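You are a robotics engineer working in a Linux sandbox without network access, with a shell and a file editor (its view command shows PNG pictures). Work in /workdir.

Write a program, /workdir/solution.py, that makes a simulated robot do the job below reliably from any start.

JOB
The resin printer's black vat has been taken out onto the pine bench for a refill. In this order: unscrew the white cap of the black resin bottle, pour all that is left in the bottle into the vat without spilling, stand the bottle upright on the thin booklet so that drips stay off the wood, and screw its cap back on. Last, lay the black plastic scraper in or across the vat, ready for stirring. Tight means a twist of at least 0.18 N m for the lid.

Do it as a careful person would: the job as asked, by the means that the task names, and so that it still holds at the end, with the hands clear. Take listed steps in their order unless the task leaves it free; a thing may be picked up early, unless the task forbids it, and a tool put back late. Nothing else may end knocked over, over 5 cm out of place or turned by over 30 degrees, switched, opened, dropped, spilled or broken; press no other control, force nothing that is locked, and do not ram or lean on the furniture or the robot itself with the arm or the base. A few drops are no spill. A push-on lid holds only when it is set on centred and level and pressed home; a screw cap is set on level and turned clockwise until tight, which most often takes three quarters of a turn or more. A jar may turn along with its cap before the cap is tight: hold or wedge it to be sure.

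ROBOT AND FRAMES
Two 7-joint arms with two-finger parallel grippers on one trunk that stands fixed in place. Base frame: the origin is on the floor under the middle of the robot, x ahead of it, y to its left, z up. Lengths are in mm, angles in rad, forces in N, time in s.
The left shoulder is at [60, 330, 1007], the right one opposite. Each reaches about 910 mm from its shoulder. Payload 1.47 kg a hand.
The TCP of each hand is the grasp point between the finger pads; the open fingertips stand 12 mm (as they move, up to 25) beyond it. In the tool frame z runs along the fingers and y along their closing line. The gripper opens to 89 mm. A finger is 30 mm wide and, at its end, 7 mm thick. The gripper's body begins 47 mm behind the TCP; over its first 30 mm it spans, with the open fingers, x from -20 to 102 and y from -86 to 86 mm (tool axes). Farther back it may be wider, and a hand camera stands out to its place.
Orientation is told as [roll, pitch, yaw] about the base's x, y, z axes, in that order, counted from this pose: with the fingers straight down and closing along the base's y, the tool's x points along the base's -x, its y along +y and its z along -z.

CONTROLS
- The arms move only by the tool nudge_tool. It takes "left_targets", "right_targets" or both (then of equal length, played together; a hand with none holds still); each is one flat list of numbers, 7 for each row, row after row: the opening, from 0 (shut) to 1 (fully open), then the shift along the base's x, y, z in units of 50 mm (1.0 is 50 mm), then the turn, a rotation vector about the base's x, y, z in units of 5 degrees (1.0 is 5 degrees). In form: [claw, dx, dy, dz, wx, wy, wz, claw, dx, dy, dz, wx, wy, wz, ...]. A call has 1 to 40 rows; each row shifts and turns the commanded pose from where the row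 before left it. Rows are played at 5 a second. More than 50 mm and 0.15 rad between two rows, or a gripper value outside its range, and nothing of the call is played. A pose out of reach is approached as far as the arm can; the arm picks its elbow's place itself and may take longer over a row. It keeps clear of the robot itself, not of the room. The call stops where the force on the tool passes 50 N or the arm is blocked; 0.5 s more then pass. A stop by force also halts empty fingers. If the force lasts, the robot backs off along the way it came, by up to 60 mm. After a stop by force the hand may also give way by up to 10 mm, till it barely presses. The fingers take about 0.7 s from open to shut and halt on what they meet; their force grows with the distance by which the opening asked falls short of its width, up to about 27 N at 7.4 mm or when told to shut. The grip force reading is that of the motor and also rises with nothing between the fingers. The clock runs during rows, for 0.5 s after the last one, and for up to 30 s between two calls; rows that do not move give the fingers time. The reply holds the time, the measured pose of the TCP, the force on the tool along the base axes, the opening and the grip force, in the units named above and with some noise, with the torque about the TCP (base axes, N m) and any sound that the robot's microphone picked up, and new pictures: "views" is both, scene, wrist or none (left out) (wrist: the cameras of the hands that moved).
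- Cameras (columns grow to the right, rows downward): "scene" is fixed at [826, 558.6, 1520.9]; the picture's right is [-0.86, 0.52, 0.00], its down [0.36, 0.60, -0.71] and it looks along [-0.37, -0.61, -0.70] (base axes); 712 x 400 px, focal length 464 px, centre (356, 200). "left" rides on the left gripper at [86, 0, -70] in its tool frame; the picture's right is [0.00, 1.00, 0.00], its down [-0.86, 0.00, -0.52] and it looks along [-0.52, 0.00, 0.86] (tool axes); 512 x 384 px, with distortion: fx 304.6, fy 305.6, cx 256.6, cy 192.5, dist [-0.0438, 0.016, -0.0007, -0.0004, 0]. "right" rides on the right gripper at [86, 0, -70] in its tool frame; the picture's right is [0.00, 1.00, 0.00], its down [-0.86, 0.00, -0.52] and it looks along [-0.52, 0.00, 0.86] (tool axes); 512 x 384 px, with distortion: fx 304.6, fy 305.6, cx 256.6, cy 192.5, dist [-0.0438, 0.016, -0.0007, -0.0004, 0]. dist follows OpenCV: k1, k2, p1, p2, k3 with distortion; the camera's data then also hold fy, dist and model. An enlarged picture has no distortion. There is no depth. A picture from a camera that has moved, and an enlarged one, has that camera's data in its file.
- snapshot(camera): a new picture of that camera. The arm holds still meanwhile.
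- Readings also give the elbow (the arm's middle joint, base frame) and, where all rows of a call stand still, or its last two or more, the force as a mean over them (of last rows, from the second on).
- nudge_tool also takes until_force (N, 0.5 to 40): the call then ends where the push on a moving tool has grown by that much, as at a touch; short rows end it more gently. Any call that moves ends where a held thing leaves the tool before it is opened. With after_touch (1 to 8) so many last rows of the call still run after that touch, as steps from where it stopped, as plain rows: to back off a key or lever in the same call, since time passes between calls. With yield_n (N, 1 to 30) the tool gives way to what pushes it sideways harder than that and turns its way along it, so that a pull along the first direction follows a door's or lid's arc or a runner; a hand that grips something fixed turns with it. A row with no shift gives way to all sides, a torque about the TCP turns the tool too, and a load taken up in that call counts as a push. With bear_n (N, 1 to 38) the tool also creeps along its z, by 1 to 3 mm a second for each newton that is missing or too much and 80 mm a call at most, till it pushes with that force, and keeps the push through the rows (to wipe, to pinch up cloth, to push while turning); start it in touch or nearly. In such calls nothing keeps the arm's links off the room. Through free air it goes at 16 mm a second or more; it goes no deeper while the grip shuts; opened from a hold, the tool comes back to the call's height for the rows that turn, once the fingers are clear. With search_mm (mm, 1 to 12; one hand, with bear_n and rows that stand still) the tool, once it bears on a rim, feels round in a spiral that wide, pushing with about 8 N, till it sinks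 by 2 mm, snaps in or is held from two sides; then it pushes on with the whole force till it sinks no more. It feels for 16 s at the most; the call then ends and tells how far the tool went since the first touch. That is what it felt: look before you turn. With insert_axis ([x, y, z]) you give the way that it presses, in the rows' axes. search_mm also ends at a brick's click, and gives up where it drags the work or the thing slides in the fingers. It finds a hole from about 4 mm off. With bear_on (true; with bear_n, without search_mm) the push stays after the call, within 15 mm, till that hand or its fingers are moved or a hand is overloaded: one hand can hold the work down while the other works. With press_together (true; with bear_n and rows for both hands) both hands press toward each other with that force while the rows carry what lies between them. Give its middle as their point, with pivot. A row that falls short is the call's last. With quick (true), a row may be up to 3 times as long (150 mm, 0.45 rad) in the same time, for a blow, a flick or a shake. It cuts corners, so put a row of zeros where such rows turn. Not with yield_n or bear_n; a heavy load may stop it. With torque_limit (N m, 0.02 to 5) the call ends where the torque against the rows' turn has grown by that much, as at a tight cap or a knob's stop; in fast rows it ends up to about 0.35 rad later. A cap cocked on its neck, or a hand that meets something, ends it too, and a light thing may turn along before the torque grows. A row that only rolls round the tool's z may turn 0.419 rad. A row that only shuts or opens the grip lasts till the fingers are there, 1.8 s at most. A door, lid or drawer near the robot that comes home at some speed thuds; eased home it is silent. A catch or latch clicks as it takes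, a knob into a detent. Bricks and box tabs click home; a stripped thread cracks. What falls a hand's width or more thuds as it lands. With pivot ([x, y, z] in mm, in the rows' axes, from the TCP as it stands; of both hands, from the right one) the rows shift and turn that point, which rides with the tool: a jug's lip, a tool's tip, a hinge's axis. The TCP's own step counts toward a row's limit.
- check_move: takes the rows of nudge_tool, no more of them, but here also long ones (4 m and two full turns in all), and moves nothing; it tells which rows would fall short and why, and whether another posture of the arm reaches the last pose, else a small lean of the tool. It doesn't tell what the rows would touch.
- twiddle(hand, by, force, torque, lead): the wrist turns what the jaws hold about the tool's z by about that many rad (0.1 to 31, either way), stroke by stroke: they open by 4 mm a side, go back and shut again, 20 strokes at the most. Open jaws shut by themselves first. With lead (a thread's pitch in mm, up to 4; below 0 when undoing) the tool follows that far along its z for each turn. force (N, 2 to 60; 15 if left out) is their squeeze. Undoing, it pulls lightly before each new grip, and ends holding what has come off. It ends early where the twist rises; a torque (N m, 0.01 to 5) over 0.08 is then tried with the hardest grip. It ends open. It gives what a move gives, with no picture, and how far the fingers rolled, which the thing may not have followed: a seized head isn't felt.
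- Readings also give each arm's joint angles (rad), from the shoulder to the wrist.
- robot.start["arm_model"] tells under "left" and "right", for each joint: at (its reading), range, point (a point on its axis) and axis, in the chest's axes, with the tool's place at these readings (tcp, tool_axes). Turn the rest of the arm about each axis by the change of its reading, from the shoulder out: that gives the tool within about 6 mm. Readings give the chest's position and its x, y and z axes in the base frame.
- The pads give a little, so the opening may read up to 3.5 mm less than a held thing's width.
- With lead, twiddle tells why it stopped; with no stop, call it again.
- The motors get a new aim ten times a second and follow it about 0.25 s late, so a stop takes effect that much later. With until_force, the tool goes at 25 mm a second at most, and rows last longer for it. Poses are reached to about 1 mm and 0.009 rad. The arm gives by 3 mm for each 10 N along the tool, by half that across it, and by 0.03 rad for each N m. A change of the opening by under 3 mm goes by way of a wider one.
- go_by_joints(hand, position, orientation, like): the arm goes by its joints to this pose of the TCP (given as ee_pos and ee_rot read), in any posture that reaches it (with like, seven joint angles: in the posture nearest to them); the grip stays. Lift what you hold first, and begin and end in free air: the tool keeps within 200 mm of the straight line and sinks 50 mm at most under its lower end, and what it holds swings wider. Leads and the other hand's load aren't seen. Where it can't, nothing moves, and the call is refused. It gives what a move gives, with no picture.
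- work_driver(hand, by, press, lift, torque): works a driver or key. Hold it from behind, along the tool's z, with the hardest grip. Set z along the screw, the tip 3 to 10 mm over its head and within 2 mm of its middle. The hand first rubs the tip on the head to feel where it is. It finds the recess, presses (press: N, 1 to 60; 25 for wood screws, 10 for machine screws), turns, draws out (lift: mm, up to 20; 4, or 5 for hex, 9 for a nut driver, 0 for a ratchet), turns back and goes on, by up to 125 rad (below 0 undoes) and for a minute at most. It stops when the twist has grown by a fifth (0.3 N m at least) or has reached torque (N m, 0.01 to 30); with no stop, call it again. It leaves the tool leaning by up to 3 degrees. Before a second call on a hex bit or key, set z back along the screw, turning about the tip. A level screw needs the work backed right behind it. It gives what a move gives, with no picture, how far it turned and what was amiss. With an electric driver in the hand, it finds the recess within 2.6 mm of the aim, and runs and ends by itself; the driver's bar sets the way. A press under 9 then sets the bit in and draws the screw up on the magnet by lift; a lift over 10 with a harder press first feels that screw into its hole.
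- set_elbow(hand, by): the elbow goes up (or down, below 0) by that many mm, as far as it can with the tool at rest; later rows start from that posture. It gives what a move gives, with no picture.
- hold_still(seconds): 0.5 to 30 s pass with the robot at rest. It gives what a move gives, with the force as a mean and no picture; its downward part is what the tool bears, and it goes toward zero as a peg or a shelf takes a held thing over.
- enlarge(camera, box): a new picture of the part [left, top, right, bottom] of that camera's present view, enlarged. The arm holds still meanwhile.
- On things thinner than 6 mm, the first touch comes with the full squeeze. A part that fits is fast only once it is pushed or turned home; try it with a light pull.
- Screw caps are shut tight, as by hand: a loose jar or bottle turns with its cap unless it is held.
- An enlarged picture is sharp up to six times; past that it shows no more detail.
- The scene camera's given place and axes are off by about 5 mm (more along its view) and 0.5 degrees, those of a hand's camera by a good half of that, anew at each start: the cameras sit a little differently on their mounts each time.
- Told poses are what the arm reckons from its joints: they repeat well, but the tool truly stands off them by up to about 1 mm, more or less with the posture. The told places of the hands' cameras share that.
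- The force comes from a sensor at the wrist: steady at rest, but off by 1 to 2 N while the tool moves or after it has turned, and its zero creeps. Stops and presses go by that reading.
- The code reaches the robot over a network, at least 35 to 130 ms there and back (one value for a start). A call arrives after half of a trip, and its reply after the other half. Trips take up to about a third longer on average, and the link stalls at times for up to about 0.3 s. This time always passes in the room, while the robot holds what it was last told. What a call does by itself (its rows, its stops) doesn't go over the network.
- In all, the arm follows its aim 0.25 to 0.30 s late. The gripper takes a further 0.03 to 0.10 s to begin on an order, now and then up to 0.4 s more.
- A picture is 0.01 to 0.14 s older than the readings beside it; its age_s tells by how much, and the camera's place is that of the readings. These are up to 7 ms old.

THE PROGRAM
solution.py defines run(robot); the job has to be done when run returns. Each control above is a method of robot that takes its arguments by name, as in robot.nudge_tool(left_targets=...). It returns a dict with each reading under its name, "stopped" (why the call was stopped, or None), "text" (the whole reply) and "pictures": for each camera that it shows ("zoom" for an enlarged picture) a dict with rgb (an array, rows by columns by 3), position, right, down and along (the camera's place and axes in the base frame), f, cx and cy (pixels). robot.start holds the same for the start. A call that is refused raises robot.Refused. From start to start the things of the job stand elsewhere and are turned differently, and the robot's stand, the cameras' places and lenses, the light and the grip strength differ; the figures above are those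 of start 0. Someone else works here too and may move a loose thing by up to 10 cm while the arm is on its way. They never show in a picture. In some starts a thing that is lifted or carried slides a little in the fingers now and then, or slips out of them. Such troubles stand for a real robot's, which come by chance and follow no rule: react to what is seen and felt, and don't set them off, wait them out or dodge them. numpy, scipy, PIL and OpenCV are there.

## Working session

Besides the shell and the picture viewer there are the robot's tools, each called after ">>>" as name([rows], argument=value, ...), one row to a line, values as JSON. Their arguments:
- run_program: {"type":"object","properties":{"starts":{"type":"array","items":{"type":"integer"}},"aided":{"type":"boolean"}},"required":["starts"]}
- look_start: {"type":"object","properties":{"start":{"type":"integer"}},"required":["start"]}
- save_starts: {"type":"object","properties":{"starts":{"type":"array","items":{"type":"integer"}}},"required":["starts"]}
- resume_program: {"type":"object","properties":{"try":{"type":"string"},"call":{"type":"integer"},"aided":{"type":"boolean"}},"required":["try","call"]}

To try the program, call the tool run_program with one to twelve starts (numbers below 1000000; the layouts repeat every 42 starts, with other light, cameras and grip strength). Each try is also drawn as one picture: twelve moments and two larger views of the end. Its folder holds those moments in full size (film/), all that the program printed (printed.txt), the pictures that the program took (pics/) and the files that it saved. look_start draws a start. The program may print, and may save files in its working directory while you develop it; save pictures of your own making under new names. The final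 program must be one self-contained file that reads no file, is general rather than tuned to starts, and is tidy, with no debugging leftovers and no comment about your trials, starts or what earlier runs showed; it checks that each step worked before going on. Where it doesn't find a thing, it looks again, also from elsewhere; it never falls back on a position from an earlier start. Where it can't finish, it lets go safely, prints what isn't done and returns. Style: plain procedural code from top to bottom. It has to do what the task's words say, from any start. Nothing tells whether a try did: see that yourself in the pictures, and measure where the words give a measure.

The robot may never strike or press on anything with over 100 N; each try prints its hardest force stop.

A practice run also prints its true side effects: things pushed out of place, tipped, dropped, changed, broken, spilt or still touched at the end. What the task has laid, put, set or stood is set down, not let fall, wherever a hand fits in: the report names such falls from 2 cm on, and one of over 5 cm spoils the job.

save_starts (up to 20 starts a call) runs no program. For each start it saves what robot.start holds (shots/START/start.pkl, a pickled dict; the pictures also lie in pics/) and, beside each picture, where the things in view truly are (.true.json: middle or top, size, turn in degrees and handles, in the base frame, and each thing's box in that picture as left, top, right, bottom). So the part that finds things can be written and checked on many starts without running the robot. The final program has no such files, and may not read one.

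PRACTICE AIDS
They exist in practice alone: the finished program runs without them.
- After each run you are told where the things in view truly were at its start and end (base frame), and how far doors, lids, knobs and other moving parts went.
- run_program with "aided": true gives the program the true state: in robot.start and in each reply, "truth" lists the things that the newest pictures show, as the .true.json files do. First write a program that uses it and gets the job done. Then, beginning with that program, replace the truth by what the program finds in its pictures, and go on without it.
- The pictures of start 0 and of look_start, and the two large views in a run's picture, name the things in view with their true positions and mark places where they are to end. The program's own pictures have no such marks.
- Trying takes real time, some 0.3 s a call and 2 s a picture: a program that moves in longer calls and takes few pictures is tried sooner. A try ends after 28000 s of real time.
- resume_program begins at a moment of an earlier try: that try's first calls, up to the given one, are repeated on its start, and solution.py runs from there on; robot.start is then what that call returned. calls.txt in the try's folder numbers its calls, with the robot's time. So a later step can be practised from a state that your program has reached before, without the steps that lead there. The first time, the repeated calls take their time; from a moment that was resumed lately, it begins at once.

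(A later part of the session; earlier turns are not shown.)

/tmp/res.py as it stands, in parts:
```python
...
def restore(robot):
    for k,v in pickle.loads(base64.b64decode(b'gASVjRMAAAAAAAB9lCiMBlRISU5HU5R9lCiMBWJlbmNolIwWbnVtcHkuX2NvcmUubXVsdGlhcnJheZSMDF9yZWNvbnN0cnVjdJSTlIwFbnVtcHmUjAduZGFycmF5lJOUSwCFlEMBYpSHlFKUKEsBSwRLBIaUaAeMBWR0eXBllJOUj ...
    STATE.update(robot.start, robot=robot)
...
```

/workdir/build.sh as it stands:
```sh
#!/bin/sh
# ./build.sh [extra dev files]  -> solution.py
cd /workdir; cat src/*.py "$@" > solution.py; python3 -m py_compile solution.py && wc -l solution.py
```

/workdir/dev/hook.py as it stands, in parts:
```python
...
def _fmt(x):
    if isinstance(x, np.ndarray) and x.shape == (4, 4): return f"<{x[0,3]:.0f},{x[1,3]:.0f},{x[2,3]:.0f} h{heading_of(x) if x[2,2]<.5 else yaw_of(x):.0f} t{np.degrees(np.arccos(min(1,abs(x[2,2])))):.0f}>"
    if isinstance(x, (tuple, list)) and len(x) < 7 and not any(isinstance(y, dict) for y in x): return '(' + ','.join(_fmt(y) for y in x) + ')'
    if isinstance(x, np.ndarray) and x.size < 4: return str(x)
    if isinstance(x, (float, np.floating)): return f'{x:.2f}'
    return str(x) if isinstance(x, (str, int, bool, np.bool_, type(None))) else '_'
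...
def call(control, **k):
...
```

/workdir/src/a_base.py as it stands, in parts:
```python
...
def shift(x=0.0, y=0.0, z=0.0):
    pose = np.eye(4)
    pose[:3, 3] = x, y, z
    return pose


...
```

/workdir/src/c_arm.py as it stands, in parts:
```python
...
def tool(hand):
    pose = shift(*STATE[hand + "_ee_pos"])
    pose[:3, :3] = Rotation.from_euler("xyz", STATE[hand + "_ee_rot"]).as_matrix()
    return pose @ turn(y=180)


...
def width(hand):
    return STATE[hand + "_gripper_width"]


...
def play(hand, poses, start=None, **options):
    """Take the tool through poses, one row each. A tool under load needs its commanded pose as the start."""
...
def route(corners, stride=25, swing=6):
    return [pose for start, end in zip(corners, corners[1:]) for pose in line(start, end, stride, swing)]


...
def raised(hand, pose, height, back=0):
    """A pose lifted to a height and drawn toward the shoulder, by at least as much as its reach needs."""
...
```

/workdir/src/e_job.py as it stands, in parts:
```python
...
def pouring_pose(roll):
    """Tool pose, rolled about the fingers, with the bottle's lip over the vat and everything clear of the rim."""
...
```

```bash
cd /workdir && grep -h "slipped\|slid" runs/*/log.txt runs/*/printed.txt | sort | uniq -c; grep -l "slipped\|slid" runs/*/log.txt; grep "MOVED" runs/*/log.txt | cut -c1-130
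```

```text
      1   !! travel Trouble('the bottle slipped out of the right hand')
      1 park cap: the bottle slipped out of the right hand
      1 {'stopped': None, 'text': 'every row is in reach', 'every row is in reach': '', 'truth': [{'name': 'resin bottle', 'centre': [764.0, 184.0, 859.0], 'size': [72.0, 72.0, 158.0], 'yaw': -147.0, 'tilt': 0, 'foot_top_z': [780.0, 938.0]}, {'name': 'resin vat', 'centre': [620.0, 50.0, 795.0], 'size': [200.0, 135.0, 30.0], 'yaw': 90.0, 'tilt': 0, 'foot_top_z': [780.0, 810.0]}, {'name': 'booklet', 'centre': [865.0, -215.0, 782.0], 'size': [100.0, 130.0, 4.0], 'yaw': 121.0, 'tilt': 0, 'foot_top_z': [780.0, 784.0]}, {'name': 'plastic scraper', 'centre': [842.0, -20.0, 786.0], 'size': [160.0, 90.0, 12.0], 'yaw': -120.0, 'tilt': 0, 'foot_top_z': [780.0, 792.0]}, {'name': 'wooden tile', 'centre': [762.0, 543.0, 938.0], 'size': [44.0, 42.0, 20.0], 'yaw': -8.0, 'tilt': 0, 'foot_top_z': [928.0, 948.0]}, {'name': 'tile case front clasp', 'centre': [806.0, 493.0, 966.0], 'handles': [[805.0, 492.0, 971.0]], 'moves': 'turns', 'axis': [0.99, -0.14, 0.0], 'pivot': [805.0, 492.0, 951.0], 'now': -0.0, 'shut_open': [0.0, 60.0]}, {'name': 'wooden tile', 'centre': [769.0, 591.0, 938.0], 'size': [44.0, 42.0, 20.0], 'yaw': -8.0, 'tilt': 0, 'foot_top_z': [928.0, 948.0]}, {'name': 'wash and cure station door', 'centre': [951.0, 52.0, 1127.0], 'handles': [[923.0, -88.0, 1080.0]], 'moves': 'turns', 'axis': [0.0, 0.0, -1.0], 'pivot': [949.0, 220.0, 780.0], 'now': 0.0, 'shut_open': [0.0, 110.0]}, {'name': 'wash and cure station power switch', 'centre': [945.0, -60.0, 826.0], 'handles': [[940.0, -60.0, 816.0]], 'moves': 'turns', 'axis': [0.0, -1.0, 0.0], 'pivot': [945.0, -60.0, 826.0], 'now': -7.0, 'shut_open': [-7.0, 7.0]}, {'name': 'clear tile case lid',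 'centre': [815.0, 560.0, 973.0], 'size': [186.0, 131.0, 10.0], 'yaw': -8.0, 'tilt': 0, 'foot_top_z': [968.0, 978.0]}, {'name': 'wooden tile', 'centre': [812.0, 536.0, 938.0], 'size': [44.0, 42.0, 20.0], 'yaw': -8.0, 'tilt': 0, 'foot_top_z': [928.0, 948.0]}, {'name': 'clear offcut box lid', 'centre': [795.0, 575.0, 920.0], 'size': [241.0, 176.0, 10.0], 'yaw': -4.0, 'tilt': 0, 'foot_top_z': [915.0, 925.0]}, {'name': 'clear tile case', 'centre': [815.0, 560.0, 946.0], 'size': [170.0, 134.0, 42.0], 'yaw': -8.0, 'tilt': 0, 'foot_top_z': [925.0, 967.0]}, {'name': 'wash and cure station start button', 'centre': [947.0, -5.0, 832.0], 'handles': [[942.0, -5.0, 832.0]], 'moves': 'slides', 'axis': [1.0, 0.0, 0.0], 'now': -0.0, 'shut_open': [0.0, 3.0]}, {'name': 'wooden tile', 'centre': [818.0, 584.0, 938.0], 'size': [44.0, 42.0, 20.0], 'yaw': -8.0, 'tilt': 0, 'foot_top_z': [928.0, 948.0]}, {'name': 'wood block', 'centre': [735.0, 545.0, 817.0], 'size': [46.0, 46.0, 68.0], 'yaw': -3.0, 'tilt': 0, 'foot_top_z': [783.0, 851.0]}], 'pictures': {}}
      1 {'stopped': None, 'text': 'right hand would fall short: row 1 (row 1: the arm is stretched; short by 128.0 mm and 0.0 rad; no clear posture reaches the last pose from here)', 'right hand would fall short': 'row 1 (row 1: the arm is stretched; short by 128.0 mm and 0.0 rad; no clear posture reaches the last pose from here)', 'truth': [{'name': 'resin bottle', 'centre': [764.0, 184.0, 859.0], 'size': [72.0, 72.0, 158.0], 'yaw': -147.0, 'tilt': 0, 'foot_top_z': [780.0, 938.0]}, {'name': 'resin vat', 'centre': [620.0, 50.0, 795.0], 'size': [200.0, 135.0, 30.0], 'yaw': 90.0, 'tilt': 0, 'foot_top_z': [780.0, 810.0]}, {'name': 'booklet', 'centre': [865.0, -215.0, 782.0], 'size': [100.0, 130.0, 4.0], 'yaw': 121.0, 'tilt': 0, 'foot_top_z': [780.0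, 784.0]}, {'name': 'plastic scraper', 'centre': [842.0, -20.0, 786.0], 'size': [160.0, 90.0, 12.0], 'yaw': -120.0, 'tilt': 0, 'foot_top_z': [780.0, 792.0]}, {'name': 'wooden tile', 'centre': [762.0, 543.0, 938.0], 'size': [44.0, 42.0, 20.0], 'yaw': -8.0, 'tilt': 0, 'foot_top_z': [928.0, 948.0]}, {'name': 'tile case front clasp', 'centre': [806.0, 493.0, 966.0], 'handles': [[805.0, 492.0, 971.0]], 'moves': 'turns', 'axis': [0.99, -0.14, 0.0], 'pivot': [805.0, 492.0, 951.0], 'now': -0.0, 'shut_open': [0.0, 60.0]}, {'name': 'wooden tile', 'centre': [769.0, 591.0, 938.0], 'size': [44.0, 42.0, 20.0], 'yaw': -8.0, 'tilt': 0, 'foot_top_z': [928.0, 948.0]}, {'name': 'wash and cure station door', 'centre': [951.0, 52.0, 1127.0], 'handles': [[923.0, -88.0, 1080.0]], 'moves': 'turns', 'axis': [0.0, 0.0, -1.0], 'pivot': [949.0, 220.0, 780.0], 'now': 0.0, 'shut_open': [0.0, 110.0]}, {'name': 'wash and cure station power switch', 'centre': [945.0, -60.0, 826.0], 'handles': [[940.0, -60.0, 816.0]], 'moves': 'turns', 'axis': [0.0, -1.0, 0.0], 'pivot': [945.0, -60.0, 826.0], 'now': -7.0, 'shut_open': [-7.0, 7.0]}, {'name': 'clear tile case lid', 'centre': [815.0, 560.0, 973.0], 'size': [186.0, 131.0, 10.0], 'yaw': -8.0, 'tilt': 0, 'foot_top_z': [968.0, 978.0]}, {'name': 'wooden tile', 'centre': [812.0, 536.0, 938.0], 'size': [44.0, 42.0, 20.0], 'yaw': -8.0, 'tilt': 0, 'foot_top_z': [928.0, 948.0]}, {'name': 'clear offcut box lid', 'centre': [795.0, 575.0, 920.0], 'size': [241.0, 176.0, 10.0], 'yaw': -4.0, 'tilt': 0, 'foot_top_z': [915.0, 925.0]}, {'name': 'clear tile case', 'centre': [815.0, 560.0, 946.0], 'size': [170.0, 134.0, 42.0], 'yaw': -8.0, 'tilt': 0, 'foot_top_z': [925.0, 967.0]}, {'name': 'wash and cure station start button', 'centre': [947.0, -5.0, 832.0], 'handles': [[942.0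, -5.0, 832.0]], 'moves': 'slides', 'axis': [1.0, 0.0, 0.0], 'now': -0.0, 'shut_open': [0.0, 3.0]}, {'name': 'wooden tile', 'centre': [818.0, 584.0, 938.0], 'size': [44.0, 42.0, 20.0], 'yaw': -8.0, 'tilt': 0, 'foot_top_z': [928.0, 948.0]}, {'name': 'wood block', 'centre': [735.0, 545.0, 817.0], 'size': [46.0, 46.0, 68.0], 'yaw': -3.0, 'tilt': 0, 'foot_top_z': [783.0, 851.0]}], 'pictures': {}}
runs/020_start10/log.txt
runs/010_start5/log.txt:## MOVED plywood card [737.0, 372.0, 806.0] [740.0, 373.0, 802.0] 0
runs/010_start5/log.txt:## MOVED plywood card [740.0, 373.0, 798.0] [740.0, 374.0, 794.0] 0
runs/010_start5/log.txt:## MOVED plywood card [740.0, 374.0, 794.0] [737.0, 372.0, 790.0] 0
runs/010_start5/log.txt:## MOVED plywood card [737.0, 372.0, 790.0] [738.0, 371.0, 786.0] 0
runs/010_start5/log.txt:## MOVED plywood card [738.0, 371.0, 786.0] [740.0, 372.0, 782.0] 0
runs/010_start5/log.txt:## MOVED plywood card [740.0, 372.0, 782.0] [737.0, 372.0, 806.0] 0
runs/010_start5/log.txt:## MOVED plywood card [737.0, 372.0, 806.0] [740.0, 373.0, 802.0] 0
runs/010_start5/log.txt:## MOVED plywood card [740.0, 373.0, 798.0] [740.0, 374.0, 794.0] 0
runs/010_start5/log.txt:## MOVED plywood card [740.0, 374.0, 794.0] [737.0, 372.0, 790.0] 0
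runs/010_start5/log.txt:## MOVED plywood card [737.0, 372.0, 790.0] [738.0, 371.0, 786.0] 0
runs/010_start5/log.txt:## MOVED plywood card [738.0, 371.0, 786.0] [740.0, 372.0, 782.0] 0
runs/010_start5/log.txt:## MOVED plywood card [740.0, 372.0, 782.0] [737.0, 372.0, 806.0] 0
runs/010_start5/log.txt:## MOVED plywood card [737.0, 372.0, 806.0] [740.0, 373.0, 802.0] 0
runs/010_start5/log.txt:## MOVED plywood card [740.0, 373.0, 798.0] [740.0, 374.0, 794.0] 0
runs/010_start5/log.txt:## MOVED plywood card [740.0, 374.0, 794.0] [737.0, 372.0, 790.0] 0
runs/010_start5/log.txt:## MOVED plywood card [737.0, 372.0, 790.0] [738.0, 371.0, 786.0] 0
runs/010_start5/log.txt:## MOVED plywood card [738.0, 371.0, 786.0] [740.0, 372.0, 782.0] 0
runs/010_start5/log.txt: ## MOVED plywood card [740.0, 372.0, 782.0] [737.0, 372.0, 806.0] 0
runs/010_start5/log.txt: ## MOVED plywood card [737.0, 372.0, 806.0] [740.0, 373.0, 802.0] 0
runs/010_start5/log.txt: ## MOVED plywood card [740.0, 373.0, 798.0] [740.0, 374.0, 794.0] 0
runs/010_start5/log.txt: ## MOVED plywood card [740.0, 374.0, 794.0] [737.0, 372.0, 790.0] 0
runs/010_start5/log.txt: ## MOVED plywood card [737.0, 372.0, 790.0] [738.0, 371.0, 786.0] 0
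runs/010_start5/log.txt: ## MOVED plywood card [738.0, 371.0, 786.0] [740.0, 372.0, 782.0] 0
runs/010_start5/log.txt: ## MOVED plywood card [740.0, 372.0, 782.0] [737.0, 372.0, 806.0] 0
runs/010_start5/log.txt: ## MOVED plywood card [737.0, 372.0, 806.0] [740.0, 373.0, 802.0] 0
runs/010_start5/log.txt: ## MOVED plywood card [740.0, 373.0, 798.0] [740.0, 374.0, 794.0] 0
runs/010_start5/log.txt: ## MOVED plywood card [740.0, 374.0, 794.0] [737.0, 372.0, 790.0] 0
runs/010_start5/log.txt: ## MOVED plywood card [737.0, 372.0, 790.0] [738.0, 371.0, 786.0] 0
runs/010_start5/log.txt: ## MOVED plywood card [738.0, 371.0, 786.0] [740.0, 372.0, 782.0] 0
runs/010_start5/log.txt: ## MOVED plywood card [740.0, 372.0, 782.0] [737.0, 372.0, 806.0] 0
runs/010_start5/log.txt: ## MOVED plywood card [737.0, 372.0, 806.0] [740.0, 373.0, 802.0] 0
runs/010_start5/log.txt: ## MOVED plywood card [740.0, 373.0, 798.0] [740.0, 374.0, 794.0] 0
runs/010_start5/log.txt: ## MOVED plywood card [740.0, 374.0, 794.0] [737.0, 372.0, 790.0] 0
runs/010_start5/log.txt: ## MOVED plywood card [737.0, 372.0, 790.0] [738.0, 371.0, 786.0] 0
runs/010_start5/log.txt: ## MOVED plywood card [738.0, 371.0, 786.0] [740.0, 372.0, 782.0] 0
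runs/010_start5/log.txt: ## MOVED plywood card [740.0, 372.0, 782.0] [737.0, 372.0, 806.0] 0
runs/010_start5/log.txt: ## MOVED plywood card [737.0, 372.0, 806.0] [740.0, 373.0, 802.0] 0
runs/010_start5/log.txt: ## MOVED plywood card [740.0, 373.0, 798.0] [740.0, 374.0, 794.0] 0
runs/010_start5/log.txt: ## MOVED plywood card [740.0, 374.0, 794.0] [737.0, 372.0, 790.0] 0
runs/010_start5/log.txt: ## MOVED plywood card [737.0, 372.0, 790.0] [738.0, 371.0, 786.0] 0
runs/010_start5/log.txt: ## MOVED plywood card [738.0, 371.0, 786.0] [740.0, 372.0, 782.0] 0
runs/010_start5/log.txt: ## MOVED plywood card [740.0, 372.0, 782.0] [737.0, 372.0, 806.0] 0
runs/010_start5/log.txt: ## MOVED plywood card [737.0, 372.0, 806.0] [740.0, 373.0, 802.0] 0
runs/010_start5/log.txt: ## MOVED plywood card [740.0, 373.0, 798.0] [740.0, 374.0, 794.0] 0
runs/010_start5/log.txt: ## MOVED plywood card [740.0, 374.0, 794.0] [737.0, 372.0, 790.0] 0
runs/010_start5/log.txt: ## MOVED plywood card [737.0, 372.0, 790.0] [738.0, 371.0, 786.0] 0
runs/010_start5/log.txt: ## MOVED plywood card [738.0, 371.0, 786.0] [740.0, 372.0, 782.0] 0
runs/010_start5/log.txt: ## MOVED plywood card [740.0, 372.0, 782.0] [737.0, 372.0, 806.0] 0
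runs/010_start5/log.txt: ## MOVED plywood card [737.0, 372.0, 806.0] [740.0, 373.0, 802.0] 0
runs/010_start5/log.txt: ## MOVED plywood card [740.0, 373.0, 798.0] [740.0, 374.0, 794.0] 0
runs/010_start5/log.txt: ## MOVED plywood card [740.0, 374.0, 794.0] [737.0, 372.0, 790.0] 0
runs/010_start5/log.txt: ## MOVED plywood card [737.0, 372.0, 790.0] [738.0, 371.0, 786.0] 0
runs/010_start5/log.txt: ## MOVED plywood card [738.0, 371.0, 786.0] [740.0, 372.0, 782.0] 0
runs/010_start5/log.txt:  ## MOVED plywood card [740.0, 372.0, 782.0] [737.0, 372.0, 806.0] 0
runs/010_start5/log.txt:  ## MOVED plywood card [737.0, 372.0, 806.0] [740.0, 373.0, 802.0] 0
runs/010_start5/log.txt:  ## MOVED plywood card [740.0, 373.0, 798.0] [740.0, 374.0, 794.0] 0
runs/010_start5/log.txt:  ## MOVED plywood card [740.0, 374.0, 794.0] [737.0, 372.0, 790.0] 0
runs/010_start5/log.txt:  ## MOVED plywood card [737.0, 372.0, 790.0] [737.0, 372.0, 806.0] 0
runs/010_start5/log.txt:  ## MOVED plywood card [737.0, 372.0, 806.0] [740.0, 373.0, 802.0] 0
runs/010_start5/log.txt:  ## MOVED plywood card [740.0, 373.0, 798.0] [740.0, 374.0, 794.0] 0
runs/010_start5/log.txt:  ## MOVED plywood card [740.0, 374.0, 794.0] [737.0, 372.0, 790.0] 0
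runs/010_start5/log.txt:  ## MOVED plywood card [737.0, 372.0, 790.0] [737.0, 372.0, 806.0] 0
runs/010_start5/log.txt:  ## MOVED plywood card [737.0, 372.0, 806.0] [740.0, 373.0, 802.0] 0
runs/010_start5/log.txt:  ## MOVED plywood card [740.0, 373.0, 798.0] [740.0, 374.0, 794.0] 0
runs/010_start5/log.txt:  ## MOVED plywood card [740.0, 374.0, 794.0] [737.0, 372.0, 790.0] 0
runs/010_start5/log.txt:   ## MOVED plywood card [737.0, 372.0, 790.0] [737.0, 372.0, 806.0] 0
runs/010_start5/log.txt:   ## MOVED plywood card [737.0, 372.0, 806.0] [740.0, 373.0, 802.0] 0
runs/010_start5/log.txt:   ## MOVED plywood card [740.0, 373.0, 798.0] [740.0, 374.0, 794.0] 0
runs/010_start5/log.txt:   ## MOVED plywood card [740.0, 374.0, 794.0] [737.0, 372.0, 790.0] 0
runs/010_start5/log.txt:  ## MOVED plywood card [737.0, 372.0, 790.0] [737.0, 372.0, 806.0] 0
runs/010_start5/log.txt:  ## MOVED plywood card [737.0, 372.0, 806.0] [740.0, 373.0, 802.0] 0
runs/010_start5/log.txt:  ## MOVED plywood card [740.0, 373.0, 798.0] [740.0, 374.0, 794.0] 0
runs/010_start5/log.txt:  ## MOVED plywood card [740.0, 374.0, 794.0] [737.0, 372.0, 790.0] 0
runs/010_start5/log.txt:  ## MOVED plywood card [737.0, 372.0, 790.0] [737.0, 372.0, 806.0] 0
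runs/010_start5/log.txt:  ## MOVED plywood card [737.0, 372.0, 806.0] [740.0, 373.0, 802.0] 0
runs/010_start5/log.txt:  ## MOVED plywood card [740.0, 373.0, 798.0] [740.0, 374.0, 794.0] 0
runs/010_start5/log.txt:  ## MOVED plywood card [740.0, 374.0, 794.0] [737.0, 372.0, 790.0] 0
runs/010_start5/log.txt:  ## MOVED plywood card [737.0, 372.0, 790.0] [738.0, 371.0, 786.0] 0
runs/010_start5/log.txt: ## MOVED plastic scraper [799.0, -74.0, 806.0] [800.0, -75.0, 786.0] 0
runs/010_start5/log.txt: ## MOVED plywood card [738.0, 371.0, 786.0] [737.0, 372.0, 806.0] 0
runs/010_start5/log.txt: ## MOVED plywood card [737.0, 372.0, 806.0] [740.0, 373.0, 802.0] 0
runs/010_start5/log.txt: ## MOVED plywood card [740.0, 373.0, 798.0] [740.0, 374.0, 794.0] 0
runs/010_start5/log.txt: ## MOVED plywood card [740.0, 374.0, 794.0] [737.0, 372.0, 790.0] 0
runs/010_start5/log.txt:  ## MOVED plywood card [737.0, 372.0, 790.0] [737.0, 372.0, 806.0] 0
runs/010_start5/log.txt:  ## MOVED plywood card [737.0, 372.0, 806.0] [740.0, 373.0, 802.0] 0
runs/010_start5/log.txt:  ## MOVED plywood card [740.0, 373.0, 798.0] [737.0, 372.0, 790.0] 0
runs/010_start5/log.txt:  ## MOVED plywood card [737.0, 372.0, 790.0] [738.0, 371.0, 786.0] 0
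runs/010_start5/log.txt:  ## MOVED plywood card [738.0, 371.0, 786.0] [740.0, 374.0, 794.0] 0
runs/010_start5/log.txt:  ## MOVED plywood card [740.0, 374.0, 794.0] [740.0, 372.0, 782.0] 0
runs/010_start5/log.txt:   ## MOVED plywood card [740.0, 372.0, 782.0] [737.0, 372.0, 806.0] 0
runs/010_start5/log.txt:   ## MOVED plywood card [737.0, 372.0, 806.0] [740.0, 373.0, 802.0] 0
runs/010_start5/log.txt:   ## MOVED plywood card [740.0, 373.0, 798.0] [737.0, 372.0, 790.0] 0
runs/010_start5/log.txt:   ## MOVED plywood card [737.0, 372.0, 790.0] [738.0, 371.0, 786.0] 0
runs/010_start5/log.txt:   ## MOVED plywood card [738.0, 371.0, 786.0] [740.0, 374.0, 794.0] 0
runs/010_start5/log.txt:   ## MOVED plywood card [740.0, 374.0, 794.0] [740.0, 372.0, 782.0] 0
runs/010_start5/log.txt:   ## MOVED plywood card [740.0, 372.0, 782.0] [737.0, 372.0, 806.0] 0
runs/010_start5/log.txt:   ## MOVED plywood card [737.0, 372.0, 806.0] [740.0, 373.0, 802.0] 0
runs/010_start5/log.txt:   ## MOVED plywood card [740.0, 373.0, 798.0] [737.0, 372.0, 790.0] 0
runs/010_start5/log.txt:   ## MOVED plywood card [737.0, 372.0, 790.0] [738.0, 371.0, 786.0] 0
< truncated lines 105-712 >
...371.0, 786.0] [740.0, 372.0, 782.0] 0
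runs/010_start5/log.txt:   ## MOVED plywood card [740.0, 372.0, 782.0] [737.0, 372.0, 806.0] 0
runs/010_start5/log.txt:   ## MOVED plywood card [737.0, 372.0, 806.0] [740.0, 373.0, 802.0] 0
runs/010_start5/log.txt:   ## MOVED plywood card [740.0, 373.0, 798.0] [740.0, 374.0, 794.0] 0
runs/010_start5/log.txt:   ## MOVED plywood card [740.0, 374.0, 794.0] [737.0, 372.0, 790.0] 0
runs/010_start5/log.txt:   ## MOVED plywood card [737.0, 372.0, 790.0] [738.0, 371.0, 786.0] 0
runs/010_start5/log.txt:   ## MOVED plywood card [738.0, 371.0, 786.0] [740.0, 372.0, 782.0] 0
runs/010_start5/log.txt:  ## MOVED plywood card [740.0, 372.0, 782.0] [737.0, 372.0, 806.0] 0
runs/010_start5/log.txt:  ## MOVED plywood card [737.0, 372.0, 806.0] [740.0, 373.0, 802.0] 0
runs/010_start5/log.txt:  ## MOVED plywood card [740.0, 373.0, 798.0] [737.0, 372.0, 790.0] 0
runs/010_start5/log.txt:  ## MOVED plywood card [737.0, 372.0, 790.0] [738.0, 371.0, 786.0] 0
runs/010_start5/log.txt:  ## MOVED plywood card [738.0, 371.0, 786.0] [740.0, 374.0, 794.0] 0
runs/010_start5/log.txt:  ## MOVED plywood card [740.0, 374.0, 794.0] [740.0, 372.0, 782.0] 0
runs/010_start5/log.txt:   ## MOVED plywood card [740.0, 372.0, 782.0] [737.0, 372.0, 806.0] 0
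runs/010_start5/log.txt:   ## MOVED plywood card [737.0, 372.0, 806.0] [740.0, 373.0, 802.0] 0
runs/010_start5/log.txt:   ## MOVED plywood card [740.0, 373.0, 798.0] [737.0, 372.0, 790.0] 0
runs/010_start5/log.txt:   ## MOVED plywood card [737.0, 372.0, 790.0] [738.0, 371.0, 786.0] 0
runs/010_start5/log.txt:   ## MOVED plywood card [738.0, 371.0, 786.0] [740.0, 374.0, 794.0] 0
runs/010_start5/log.txt:   ## MOVED plywood card [740.0, 374.0, 794.0] [740.0, 372.0, 782.0] 0
runs/010_start5/log.txt:   ## MOVED plywood card [740.0, 372.0, 782.0] [737.0, 372.0, 806.0] 0
runs/010_start5/log.txt:   ## MOVED plywood card [737.0, 372.0, 806.0] [740.0, 373.0, 802.0] 0
runs/010_start5/log.txt:   ## MOVED plywood card [740.0, 373.0, 798.0] [737.0, 372.0, 790.0] 0
runs/010_start5/log.txt:   ## MOVED plywood card [737.0, 372.0, 790.0] [738.0, 371.0, 786.0] 0
runs/010_start5/log.txt:   ## MOVED plywood card [738.0, 371.0, 786.0] [740.0, 374.0, 794.0] 0
runs/010_start5/log.txt:   ## MOVED plywood card [740.0, 374.0, 794.0] [740.0, 372.0, 782.0] 0
runs/010_start5/log.txt:   ## MOVED plywood card [740.0, 372.0, 782.0] [737.0, 372.0, 806.0] 0
runs/010_start5/log.txt:   ## MOVED plywood card [737.0, 372.0, 806.0] [740.0, 373.0, 802.0] 0
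runs/010_start5/log.txt:   ## MOVED plywood card [740.0, 373.0, 798.0] [740.0, 374.0, 794.0] 0
runs/010_start5/log.txt:   ## MOVED plywood card [740.0, 374.0, 794.0] [737.0, 372.0, 790.0] 0
runs/010_start5/log.txt:   ## MOVED plywood card [737.0, 372.0, 790.0] [738.0, 371.0, 786.0] 0
runs/010_start5/log.txt:   ## MOVED plywood card [738.0, 371.0, 786.0] [740.0, 372.0, 782.0] 0
runs/010_start5/log.txt:   ## MOVED plywood card [740.0, 372.0, 782.0] [737.0, 372.0, 806.0] 0
runs/010_start5/log.txt:   ## MOVED plywood card [737.0, 372.0, 806.0] [740.0, 373.0, 802.0] 0
runs/010_start5/log.txt:   ## MOVED plywood card [740.0, 373.0, 798.0] [740.0, 374.0, 794.0] 0
runs/010_start5/log.txt:   ## MOVED plywood card [740.0, 374.0, 794.0] [737.0, 372.0, 790.0] 0
runs/010_start5/log.txt:   ## MOVED plywood card [737.0, 372.0, 790.0] [738.0, 371.0, 786.0] 0
runs/010_start5/log.txt:   ## MOVED plywood card [738.0, 371.0, 786.0] [740.0, 372.0, 782.0] 0
runs/010_start5/log.txt:   ## MOVED plywood card [740.0, 372.0, 782.0] [737.0, 372.0, 806.0] 0
runs/010_start5/log.txt:   ## MOVED plywood card [737.0, 372.0, 806.0] [740.0, 373.0, 802.0] 0
runs/010_start5/log.txt:   ## MOVED plywood card [740.0, 373.0, 798.0] [740.0, 374.0, 794.0] 0
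runs/010_start5/log.txt:   ## MOVED plywood card [740.0, 374.0, 794.0] [737.0, 372.0, 790.0] 0
runs/010_start5/log.txt:   ## MOVED plywood card [737.0, 372.0, 790.0] [738.0, 371.0, 786.0] 0
runs/010_start5/log.txt:   ## MOVED plywood card [738.0, 371.0, 786.0] [740.0, 372.0, 782.0] 0
runs/010_start5/log.txt:   ## MOVED plywood card [740.0, 372.0, 782.0] [737.0, 372.0, 806.0] 0
runs/010_start5/log.txt:   ## MOVED plywood card [737.0, 372.0, 806.0] [740.0, 373.0, 802.0] 0
runs/010_start5/log.txt:   ## MOVED plywood card [740.0, 373.0, 798.0] [740.0, 374.0, 794.0] 0
runs/010_start5/log.txt:   ## MOVED plywood card [740.0, 374.0, 794.0] [737.0, 372.0, 790.0] 0
runs/010_start5/log.txt:   ## MOVED plywood card [737.0, 372.0, 790.0] [738.0, 371.0, 786.0] 0
runs/010_start5/log.txt:   ## MOVED plywood card [738.0, 371.0, 786.0] [740.0, 372.0, 782.0] 0
runs/010_start5/log.txt:  ## MOVED plywood card [740.0, 372.0, 782.0] [737.0, 372.0, 806.0] 0
runs/010_start5/log.txt:  ## MOVED plywood card [737.0, 372.0, 806.0] [740.0, 373.0, 802.0] 0
runs/010_start5/log.txt:  ## MOVED plywood card [740.0, 373.0, 798.0] [737.0, 372.0, 790.0] 0
runs/010_start5/log.txt:  ## MOVED plywood card [737.0, 372.0, 790.0] [738.0, 371.0, 786.0] 0
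runs/010_start5/log.txt:  ## MOVED plywood card [738.0, 371.0, 786.0] [740.0, 374.0, 794.0] 0
runs/010_start5/log.txt:  ## MOVED plywood card [740.0, 374.0, 794.0] [740.0, 372.0, 782.0] 0
runs/010_start5/log.txt:   ## MOVED plywood card [740.0, 372.0, 782.0] [737.0, 372.0, 806.0] 0
runs/010_start5/log.txt:   ## MOVED plywood card [737.0, 372.0, 806.0] [740.0, 373.0, 802.0] 0
runs/010_start5/log.txt:   ## MOVED plywood card [740.0, 373.0, 798.0] [737.0, 372.0, 790.0] 0
runs/010_start5/log.txt:   ## MOVED plywood card [737.0, 372.0, 790.0] [738.0, 371.0, 786.0] 0
runs/010_start5/log.txt:   ## MOVED plywood card [738.0, 371.0, 786.0] [740.0, 374.0, 794.0] 0
runs/010_start5/log.txt:   ## MOVED plywood card [740.0, 374.0, 794.0] [740.0, 372.0, 782.0] 0
runs/010_start5/log.txt:   ## MOVED plywood card [740.0, 372.0, 782.0] [737.0, 372.0, 806.0] 0
runs/010_start5/log.txt:   ## MOVED plywood card [737.0, 372.0, 806.0] [740.0, 373.0, 802.0] 0
runs/010_start5/log.txt:   ## MOVED plywood card [740.0, 373.0, 798.0] [737.0, 372.0, 790.0] 0
runs/010_start5/log.txt:   ## MOVED plywood card [737.0, 372.0, 790.0] [738.0, 371.0, 786.0] 0
runs/010_start5/log.txt:   ## MOVED plywood card [738.0, 371.0, 786.0] [740.0, 374.0, 794.0] 0
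runs/010_start5/log.txt:   ## MOVED plywood card [740.0, 374.0, 794.0] [740.0, 372.0, 782.0] 0
runs/010_start5/log.txt:   ## MOVED plywood card [740.0, 372.0, 782.0] [737.0, 372.0, 806.0] 0
runs/010_start5/log.txt:   ## MOVED plywood card [737.0, 372.0, 806.0] [740.0, 373.0, 802.0] 0
runs/010_start5/log.txt:   ## MOVED plywood card [740.0, 373.0, 798.0] [740.0, 374.0, 794.0] 0
runs/010_start5/log.txt:   ## MOVED plywood card [740.0, 374.0, 794.0] [737.0, 372.0, 790.0] 0
runs/010_start5/log.txt:   ## MOVED plywood card [737.0, 372.0, 790.0] [738.0, 371.0, 786.0] 0
runs/010_start5/log.txt:   ## MOVED plywood card [738.0, 371.0, 786.0] [740.0, 372.0, 782.0] 0
runs/010_start5/log.txt:   ## MOVED plywood card [740.0, 372.0, 782.0] [737.0, 372.0, 806.0] 0
runs/010_start5/log.txt:   ## MOVED plywood card [737.0, 372.0, 806.0] [740.0, 373.0, 802.0] 0
runs/010_start5/log.txt:   ## MOVED plywood card [740.0, 373.0, 798.0] [740.0, 374.0, 794.0] 0
runs/010_start5/log.txt:   ## MOVED plywood card [740.0, 374.0, 794.0] [737.0, 372.0, 790.0] 0
runs/010_start5/log.txt:   ## MOVED plywood card [737.0, 372.0, 790.0] [738.0, 371.0, 786.0] 0
runs/010_start5/log.txt:   ## MOVED plywood card [738.0, 371.0, 786.0] [740.0, 372.0, 782.0] 0
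runs/010_start5/log.txt:   ## MOVED plywood card [740.0, 372.0, 782.0] [737.0, 372.0, 806.0] 0
runs/010_start5/log.txt:   ## MOVED plywood card [737.0, 372.0, 806.0] [740.0, 373.0, 802.0] 0
runs/010_start5/log.txt:   ## MOVED plywood card [740.0, 373.0, 798.0] [740.0, 374.0, 794.0] 0
runs/010_start5/log.txt:   ## MOVED plywood card [740.0, 374.0, 794.0] [737.0, 372.0, 790.0] 0
runs/010_start5/log.txt:   ## MOVED plywood card [737.0, 372.0, 790.0] [738.0, 371.0, 786.0] 0
runs/010_start5/log.txt:   ## MOVED plywood card [738.0, 371.0, 786.0] [740.0, 372.0, 782.0] 0
runs/010_start5/log.txt:   ## MOVED plywood card [740.0, 372.0, 782.0] [737.0, 372.0, 806.0] 0
runs/010_start5/log.txt:   ## MOVED plywood card [737.0, 372.0, 806.0] [740.0, 373.0, 802.0] 0
runs/010_start5/log.txt:   ## MOVED plywood card [740.0, 373.0, 798.0] [740.0, 374.0, 794.0] 0
runs/010_start5/log.txt:   ## MOVED plywood card [740.0, 374.0, 794.0] [737.0, 372.0, 790.0] 0
runs/010_start5/log.txt:   ## MOVED plywood card [737.0, 372.0, 790.0] [738.0, 371.0, 786.0] 0
runs/010_start5/log.txt:   ## MOVED plywood card [738.0, 371.0, 786.0] [740.0, 372.0, 782.0] 0
runs/010_start5/log.txt:  ## MOVED plywood card [740.0, 372.0, 782.0] [737.0, 372.0, 806.0] 0
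runs/010_start5/log.txt:  ## MOVED plywood card [737.0, 372.0, 806.0] [740.0, 373.0, 802.0] 0
runs/010_start5/log.txt:  ## MOVED plywood card [740.0, 373.0, 798.0] [737.0, 372.0, 790.0] 0
runs/010_start5/log.txt:  ## MOVED plywood card [737.0, 372.0, 790.0] [738.0, 371.0, 786.0] 0
runs/010_start5/log.txt:  ## MOVED plywood card [738.0, 371.0, 786.0] [740.0, 374.0, 794.0] 0
runs/010_start5/log.txt:  ## MOVED plywood card [740.0, 374.0, 794.0] [740.0, 372.0, 782.0] 0
runs/010_start5/log.txt:   ## MOVED plywood card [740.0, 372.0, 782.0] [737.0, 372.0, 806.0] 0
runs/010_start5/log.txt:   ## MOVED plywood card [737.0, 372.0, 806.0] [740.0, 373.0, 802.0] 0
runs/010_start5/log.txt:   ## MOVED plywood card [740.0, 373.0, 798.0] [737.0, 372.0, 790.0] 0
runs/010_start5/log.txt:   ## MOVED plywood card [737.0, 372.0, 790.0] [738.0, 371.0, 786.0] 0
runs/010_start5/log.txt:   ## MOVED plywood card [738.0, 371.0, 786.0] [740.0, 374.0, 794.0] 0
runs/010_start5/log.txt:   ## MOVED plywood card [740.0, 374.0, 794.0] [740.0, 372.0, 782.0] 0
runs/010_start5/log.txt:   ## MOVED plywood card [740.0, 372.0, 782.0] [737.0, 372.0, 806.0] 0
runs/010_start5/log.txt:   ## MOVED plywood card [737.0, 372.0, 806.0] [740.0, 373.0, 802.0] 0
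runs/010_start5/log.txt:   ## MOVED plywood card [740.0, 373.0, 798.0] [737.0, 372.0, 790.0] 0
runs/010_start5/log.txt:   ## MOVED plywood card [737.0, 372.0, 790.0] [738.0, 371.0, 786.0] 0
runs/010_start5/log.txt:   ## MOVED plywood card [738.0, 371.0, 786.0] [740.0, 374.0, 794.0] 0
runs/010_start5/log.txt:   ## MOVED plywood card [740.0, 374.0, 794.0] [740.0, 372.0, 782.0] 0
runs/010_start5/log.txt:   ## MOVED plywood card [740.0, 372.0, 782.0] [737.0, 372.0, 806.0] 0
runs/010_start5/log.txt:   ## MOVED plywood card [737.0, 372.0, 806.0] [740.0, 373.0, 802.0] 0
runs/010_start5/log.txt:   ## MOVED plywood card [740.0, 373.0, 798.0] [740.0, 374.0, 794.0] 0
runs/010_start5/log.txt:   ## MOVED plywood card [740.0, 374.0, 794.0] [737.0, 372.0, 790.0] 0
runs/010_start5/log.txt:   ## MOVED plywood card [737.0, 372.0, 790.0] [738.0, 371.0, 786.0] 0
runs/010_start5/log.txt:   ## MOVED plywood card [738.0, 371.0, 786.0] [740.0, 372.0, 782.0] 0
runs/010_start5/log.txt:   ## MOVED plywood card [740.0, 372.0, 782.0] [737.0, 372.0, 806.0] 0
runs/010_start5/log.txt:   ## MOVED plywood card [737.0, 372.0, 806.0] [740.0, 373.0, 802.0] 0
runs/010_start5/log.txt:   ## MOVED plywood card [740.0, 373.0, 798.0] [740.0, 374.0, 794.0] 0
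runs/010_start5/log.txt:   ## MOVED plywood card [740.0, 374.0, 794.0] [737.0, 372.0, 790.0] 0
runs/010_start5/log.txt:   ## MOVED plywood card [737.0, 372.0, 790.0] [738.0, 371.0, 786.0] 0
runs/010_start5/log.txt:   ## MOVED plywood card [738.0, 371.0, 786.0] [740.0, 372.0, 782.0] 0
runs/010_start5/log.txt:   ## MOVED plywood card [740.0, 372.0, 782.0] [737.0, 372.0, 806.0] 0
runs/010_start5/log.txt:   ## MOVED plywood card [737.0, 372.0, 806.0] [740.0, 373.0, 802.0] 0
runs/010_start5/log.txt:   ## MOVED plywood card [740.0, 373.0, 798.0] [740.0, 374.0, 794.0] 0
runs/010_start5/log.txt:   ## MOVED plywood card [740.0, 374.0, 794.0] [737.0, 372.0, 790.0] 0
runs/010_start5/log.txt:   ## MOVED plywood card [737.0, 372.0, 790.0] [738.0, 371.0, 786.0] 0
runs/010_start5/log.txt:   ## MOVED plywood card [738.0, 371.0, 786.0] [740.0, 372.0, 782.0] 0
runs/010_start5/log.txt:   ## MOVED plywood card [740.0, 372.0, 782.0] [737.0, 372.0, 806.0] 0
runs/010_start5/log.txt:   ## MOVED plywood card [737.0, 372.0, 806.0] [740.0, 373.0, 802.0] 0
runs/010_start5/log.txt:   ## MOVED plywood card [740.0, 373.0, 798.0] [740.0, 374.0, 794.0] 0
runs/010_start5/log.txt:   ## MOVED plywood card [740.0, 374.0, 794.0] [737.0, 372.0, 790.0] 0
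runs/010_start5/log.txt:   ## MOVED plywood card [737.0, 372.0, 790.0] [738.0, 371.0, 786.0] 0
runs/010_start5/log.txt:   ## MOVED plywood card [738.0, 371.0, 786.0] [740.0, 372.0, 782.0] 0
runs/011_start5/log.txt: ## MOVED plastic scraper [798.0, -74.0, 807.0] [799.0, -74.0, 786.0] 0
runs/011_start5/log.txt: ## MOVED lid [686.0, 226.0, 805.0] [685.0, 226.0, 788.0] 0
runs/011_start5/log.txt: ## MOVED resin bottle [734.0, -209.0, 881.0] [735.0, -209.0, 863.0] 0
runs/012_start23/log.txt:  ## MOVED resin bottle [701.0, 226.0, 872.0] [707.0, 224.0, 859.0] 0
runs/012_start23/log.txt: ## MOVED lid [698.0, 215.0, 803.0] [698.0, 215.0, 788.0] 0
runs/012_start23/log.txt: ## MOVED resin bottle [865.0, -213.0, 879.0] [866.0, -211.0, 863.0] 0
runs/012_start7/log.txt: ## MOVED lid [603.0, 240.0, 804.0] [603.0, 240.0, 788.0] 0
runs/012_start7/log.txt: ## MOVED resin bottle [636.0, -179.0, 880.0] [639.0, -174.0, 863.0] 0
runs/014_start7/log.txt:  ## MOVED resin bottle [647.0, -172.0, 863.0] [652.0, -173.0, 863.0] 0
runs/014_start7/log.txt:  ## MOVED resin bottle [652.0, -173.0, 863.0] [656.0, -172.0, 863.0] 0
runs/015_start0/log.txt: ## MOVED lid [686.0, 229.0, 806.0] [686.0, 229.0, 788.0] 0
runs/015_start0/log.txt: ## MOVED resin bottle [696.0, -207.0, 880.0] [697.0, -207.0, 863.0] 0
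runs/015_start1/log.txt: ## MOVED lid [637.0, 275.0, 804.0] [638.0, 274.0, 788.0] 0
runs/015_start1/log.txt: ## MOVED resin bottle [750.0, -155.0, 879.0] [750.0, -153.0, 863.0] 0
runs/015_start2/log.txt: ## MOVED lid [705.0, 188.0, 798.0] [704.0, 188.0, 788.0] 0
runs/015_start2/log.txt: ## MOVED resin bottle [730.0, -195.0, 878.0] [735.0, -194.0, 863.0] 0
runs/015_start3/log.txt: ## MOVED lid [695.0, 87.0, 802.0] [695.0, 86.0, 788.0] 0
runs/015_start4/log.txt:  ## MOVED resin bottle [601.0, 282.0, 875.0] [604.0, 283.0, 859.0] 0
runs/015_start4/log.txt: ## MOVED lid [602.0, 284.0, 803.0] [603.0, 283.0, 788.0] 0
runs/015_start4/log.txt: ## MOVED resin bottle [691.0, -198.0, 880.0] [691.0, -197.0, 863.0] 0
runs/015_start7/log.txt: ## MOVED lid [601.0, 226.0, 804.0] [601.0, 226.0, 788.0] 0
runs/020_start10/log.txt:  ## MOVED resin bottle [700.0, 172.0, 878.0] [781.0, -123.0, 818.0] 88
runs/020_start10/log.txt:  ## MOVED resin vat [670.0, 0.0, 795.0] [670.0, -20.0, 795.0] 0
runs/020_start11/log.txt:  ## MOVED plastic scraper [868.0, -148.0, 786.0] [914.0, -191.0, 786.0] 0
runs/020_start12/log.txt:  ## MOVED plastic scraper [772.0, -100.0, 786.0] [808.0, -145.0, 786.0] 0
runs/020_start14/log.txt:  ## MOVED resin bottle [701.0, 234.0, 873.0] [715.0, 233.0, 859.0] 0
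```

```bash
cd /workdir && sed -i '/MOVED plywood/d' runs/010_start5/log.txt; python3 -c "
from PIL import Image
im=Image.open('runs/020_start10/film/06_161s.png'); print(im.size)"; cat runs/020_start10/printed.txt | cut -c1-200 | head
```

```text
(640, 400)
park cap: the bottle slipped out of the right hand
pour: the bottle was not found
pour: the bottle was not found
pour: the bottle was not found
pour: the bottle was not found
pour: the bottle was not found
Not done: pour the resin; stand the bottle on the booklet; screw the cap back on; lay the scraper in the vat; check the result
calls 320 time 445.2
```

View /workdir/runs/020_start10/film/06_161s.png

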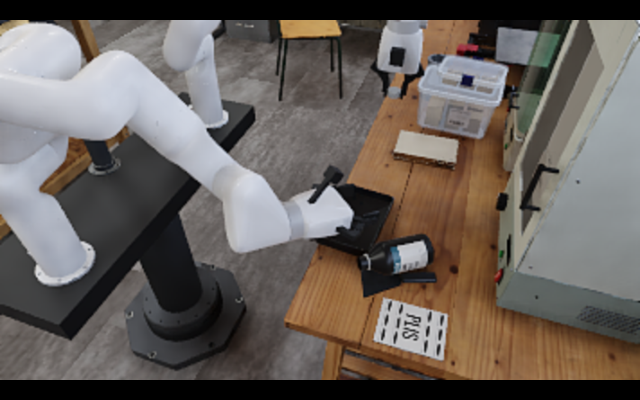

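```bash
cd /workdir && cat dev/mkres.py dev/ed.py | cut -c1-200; python3 dev/mkres.py 020_start10/88 && cat > /tmp/x.py <<'EOF'

def run(robot):
    restore(robot)
    goal = shift(33, -100) @ pouring_pose(0)
    start = tool('right')
    up = raised('right', start, goal[2, 3])
    poses = route([start, up, goal], 15)
    for i in range(0, len(poses), 2):
        try:
            s = play('right', poses[i:i+2])
        except Trouble as e:
            s = str(e)
        r = call('snapshot', camera='right')
        t = {t['name']: t for t in r['truth']}
        b = t.get('resin bottle', {})
        print(i, round(r['time'], 1), _fmt(tool('right')), width('right'), r['right_grip_force'], r['right_wrist_force'], b.get('centre'), b.get('tilt'), t.get('resin vat', {}).get('centre'), s)
        if s: break
    for k in range(3):
        r = call('hold_still', seconds=1)
        r = call('snapshot', camera='right')
        b = {t['name']: t for t in r['truth']}.get('resin bottle', {})
        print(round(r['time'], 1), width('right'), r['right_grip_force'], r['right_wrist_force'], b.get('centre'), b.get('tilt'))
EOF
./build.sh dev/hook.py /tmp/res.py /tmp/x.py
```

```text
# python3 dev/mkres.py RUN/snapshotcall  -> /tmp/res.py with restore(robot)
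import sys,pickle,glob,base64
r,n=sys.argv[1].split('/'); f=[f for f in sorted(glob.glob(f'/workdir/runs/{r}*/c*.pkl')) if int(f[-7:-4])<=int(n)][-1]
d=pickle.load(open(f,'rb')); keep={k:d[k] for k in('THINGS','HELD','MOUNT','CLAW')}; keep['STATE']={k:v for k,v in d['STATE'].items() if k not in('truth','text')}
if 'DONE' in d: keep['DONE']=d['DONE']
open('/tmp/res.py','w').write(f'''
import base64
def restore(robot):
    for k,v in pickle.loads(base64.b64decode({base64.b64encode(pickle.dumps(keep))!r})).items(): globals()[k].update(v)
    STATE.update(robot.start, robot=robot)
def yaw():
    t = {{x['name']: x for x in STATE['robot'].snapshot(camera='right').get('truth') or []}}
    if 'lid' in t: _log('YAW', t['resin bottle']['yaw'], (t['lid']['yaw'] - t['resin bottle']['yaw']) % 360, t['lid']['centre'], t['lid']['tilt'], t.get('booklet', {{}}).get('yaw'))
    return t
''')
import re,glob
def _files(): return sorted(glob.glob('/workdir/src/*.py'))
def sub(old,new):
    hits=[f for f in _files() if old in open(f).read()]
    assert len(hits)==1 and open(hits[0]).read().count(old)==1,(len(hits),old)
    s=open(hits[0]).read(); open(hits[0],'w').write(s.replace(old,new))
def fn(name,new):
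    """replace a top-level function by new text"""
    for f in _files():
        s=open(f).read(); m=re.search(r'^def %s\(.*?(?=^\S|\Z)'%name,s,re.S|re.M)
        if m: open(f,'w').write(s[:m.start()]+(new.strip('\n')+'\n\n\n' if new else '')+s[m.end():]); return
    raise KeyError(name)
1534 solution.py
```

>>> resume_program(try="020_start10", call=88, aided=true)

```text
start 10: the program crashed; ended at 155 s after 2 calls; force stops 0; side effects: resin bottle/cap is still touched; picture: runs/021_start10/film.png
truly, at the start (base frame, mm): resin bottle middle [861.0, 57.0, 859.0], turned -161.0 degrees; resin vat middle [670.0, 0.0, 795.0], turned 90.0 degrees; booklet middle [848.0, -258.0, 782.0], turned -89.0 degrees; plastic scraper middle [903.0, -142.0, 786.0], turned 1.0 degrees
truly, at the end (base frame, mm): resin bottle middle [696.0, 176.0, 861.0], turned -168.0 degrees; resin vat middle [670.0, 0.0, 795.0], turned 90.0 degrees; booklet middle [848.0, -258.0, 782.0], turned -89.0 degrees; plastic scraper middle [800.0, -148.0, 786.0], turned 21.0 degrees; lid middle [681.0, 273.0, 983.0], turned 158.0 degrees; plywood card middle [787.0, 322.0, 806.0], turned 1.0 degrees; plywood card middle [790.0, 323.0, 802.0], turned 1.0 degrees; plywood card middle [790.0, 323.0, 798.0], turned -1.0 degrees; plywood card middle [787.0, 322.0, 790.0], turned -1.0 degrees; plywood card middle [790.0, 324.0, 794.0], turned 0.0 degrees; plywood card middle [788.0, 321.0, 786.0], turned 0.0 degrees; plywood card middle [790.0, 322.0, 782.0], turned 1.0 degrees; tile case front clasp middle [856.0, 443.0, 966.0], turned to -0.0 degrees (shut 0.0, open 60.0); wooden tile middle [812.0, 493.0, 938.0], turned -8.0 degrees; wooden tile middle [862.0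, 486.0, 938.0], turned -8.0 degrees; clear tile case lid middle [865.0, 510.0, 973.0], turned -8.0 degrees
truly, parts that move: tile case front clasp turns from 0 (shut) to 60 (open) degrees: -0 at the start, -0 to -0 on the way, -0 at the end; wash and cure station door turns from 0 (shut) to 110 (open) degrees: 0 at the start, 0 to 0 on the way, 0 at the end; wash and cure station power switch turns from -7 (shut) to 7 (open) degrees: -7 at the start, -7 to -7 on the way, -7 at the end; wash and cure station start button slides from 0 (shut) to 3 (open) mm: -0 at the start, -0 to -0 on the way, -0 at the end; wash and cure station mode dial turns from 0 (shut) to 70 (open) degrees: -0 at the start, -0 to -0 on the way, -0 at the end
Traceback (most recent call last):
  File "solution.py", line 1528, in run
    print(i, round(r['time'], 1), _fmt(tool('right')), width('right'), r['right_grip_force'], r['right_wrist_force'], b.get('centre'), b.get('tilt'), t.get('resin vat', {}).get('centre'), s)
                   ~^^^^^^^^
KeyError: 'time'
```

```bash
cd /workdir && sed -i "s/round(r\['time'\], 1)/round(STATE['time'], 1)/g; s/r\['right_grip_force'\]/STATE['right_grip_force']/g; s/r\['right_wrist_force'\]/STATE['right_wrist_force']/g" /tmp/x.py && sed -i "s/for i in range(0, len(poses), 2):/for i in range(0, 6, 1):/; s/poses\[i:i+2\]/poses[i:i+1]/" /tmp/x.py && ./build.sh dev/hook.py /tmp/res.py /tmp/x.py; head -3 runs/021_start10/log.txt | cut -c1-200
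```

```text
1534 solution.py
[1] t155 nudg r <700,172,914 h52 t80> F[-0.4, -0.2, -1.3] T[0.04, -0.05, 0.03] w71.8 q[ 0.5  0.9  0.2  1.3  2.5  0.5 -2.8]  
[2] snap right
```

>>> resume_program(try="020_start10", call=88, aided=true)

```text
start 10: the program ran to its end; ended at 162 s after 12 calls; force stops 0; side effects: resin bottle is still touched; resin bottle/cap is still touched; picture: runs/022_start10/film.png
truly, at the start (base frame, mm): resin bottle middle [861.0, 57.0, 859.0], turned -161.0 degrees; resin vat middle [670.0, 0.0, 795.0], turned 90.0 degrees; booklet middle [848.0, -258.0, 782.0], turned -89.0 degrees; plastic scraper middle [903.0, -142.0, 786.0], turned 1.0 degrees
truly, at the end (base frame, mm): resin bottle middle [699.0, 158.0, 859.0], turned -168.0 degrees; resin vat middle [670.0, 0.0, 795.0], turned 90.0 degrees; booklet middle [848.0, -258.0, 782.0], turned -89.0 degrees; plastic scraper middle [800.0, -148.0, 786.0], turned 21.0 degrees; lid middle [680.0, 273.0, 983.0], turned 158.0 degrees; plywood card middle [787.0, 322.0, 806.0], turned 1.0 degrees; plywood card middle [790.0, 323.0, 802.0], turned 1.0 degrees; plywood card middle [790.0, 323.0, 798.0], turned -1.0 degrees; plywood card middle [787.0, 322.0, 790.0], turned -1.0 degrees; plywood card middle [790.0, 324.0, 794.0], turned 0.0 degrees; plywood card middle [788.0, 321.0, 786.0], turned 0.0 degrees; plywood card middle [790.0, 322.0, 782.0], turned 1.0 degrees; tile case front clasp middle [856.0, 443.0, 966.0], turned to -0.0 degrees (shut 0.0, open 60.0); wooden tile middle [812.0, 493.0, 938.0], turned -8.0 degrees; wooden tile middle [862.0, 486.0, 938.0], turned -8.0 degrees; clear tile case lid middle [865.0, 510.0, 973.0], turned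 -8.0 degrees
truly, parts that move: tile case front clasp turns from 0 (shut) to 60 (open) degrees: -0 at the start, -0 to -0 on the way, -0 at the end; wash and cure station mode dial turns from 0 (shut) to 70 (open) degrees: -0 at the start, -0 to -0 on the way, -0 at the end
0 154.6 <699,172,901 h52 t80> 71.0 27.9 [-0.1, 0.0, -1.1] [700.0, 173.0, 892.0] 0 [670.0, 0.0, 795.0] None
1 155.5 <700,171,914 h52 t80> 71.8 0.3 [0.8, 0.1, -0.9] [695.0, 174.0, 861.0] 5 [670.0, 0.0, 795.0] None
2 157.1 <699,158,920 h52 t80> 46.6 26.9 [0.1, 1.6, 4.6] [699.0, 158.0, 859.0] 0 [670.0, 0.0, 795.0] the bottle slipped out of the right hand
158.7 46.6 26.7 [-0.1, 1.6, 4.7] [699.0, 158.0, 859.0] 0
160.4 46.6 26.6 [-0.2, 1.5, 4.9] [699.0, 158.0, 859.0] 0
162.1 46.6 26.5 [-0.2, 1.2, 4.8] [699.0, 158.0, 859.0] 0
```

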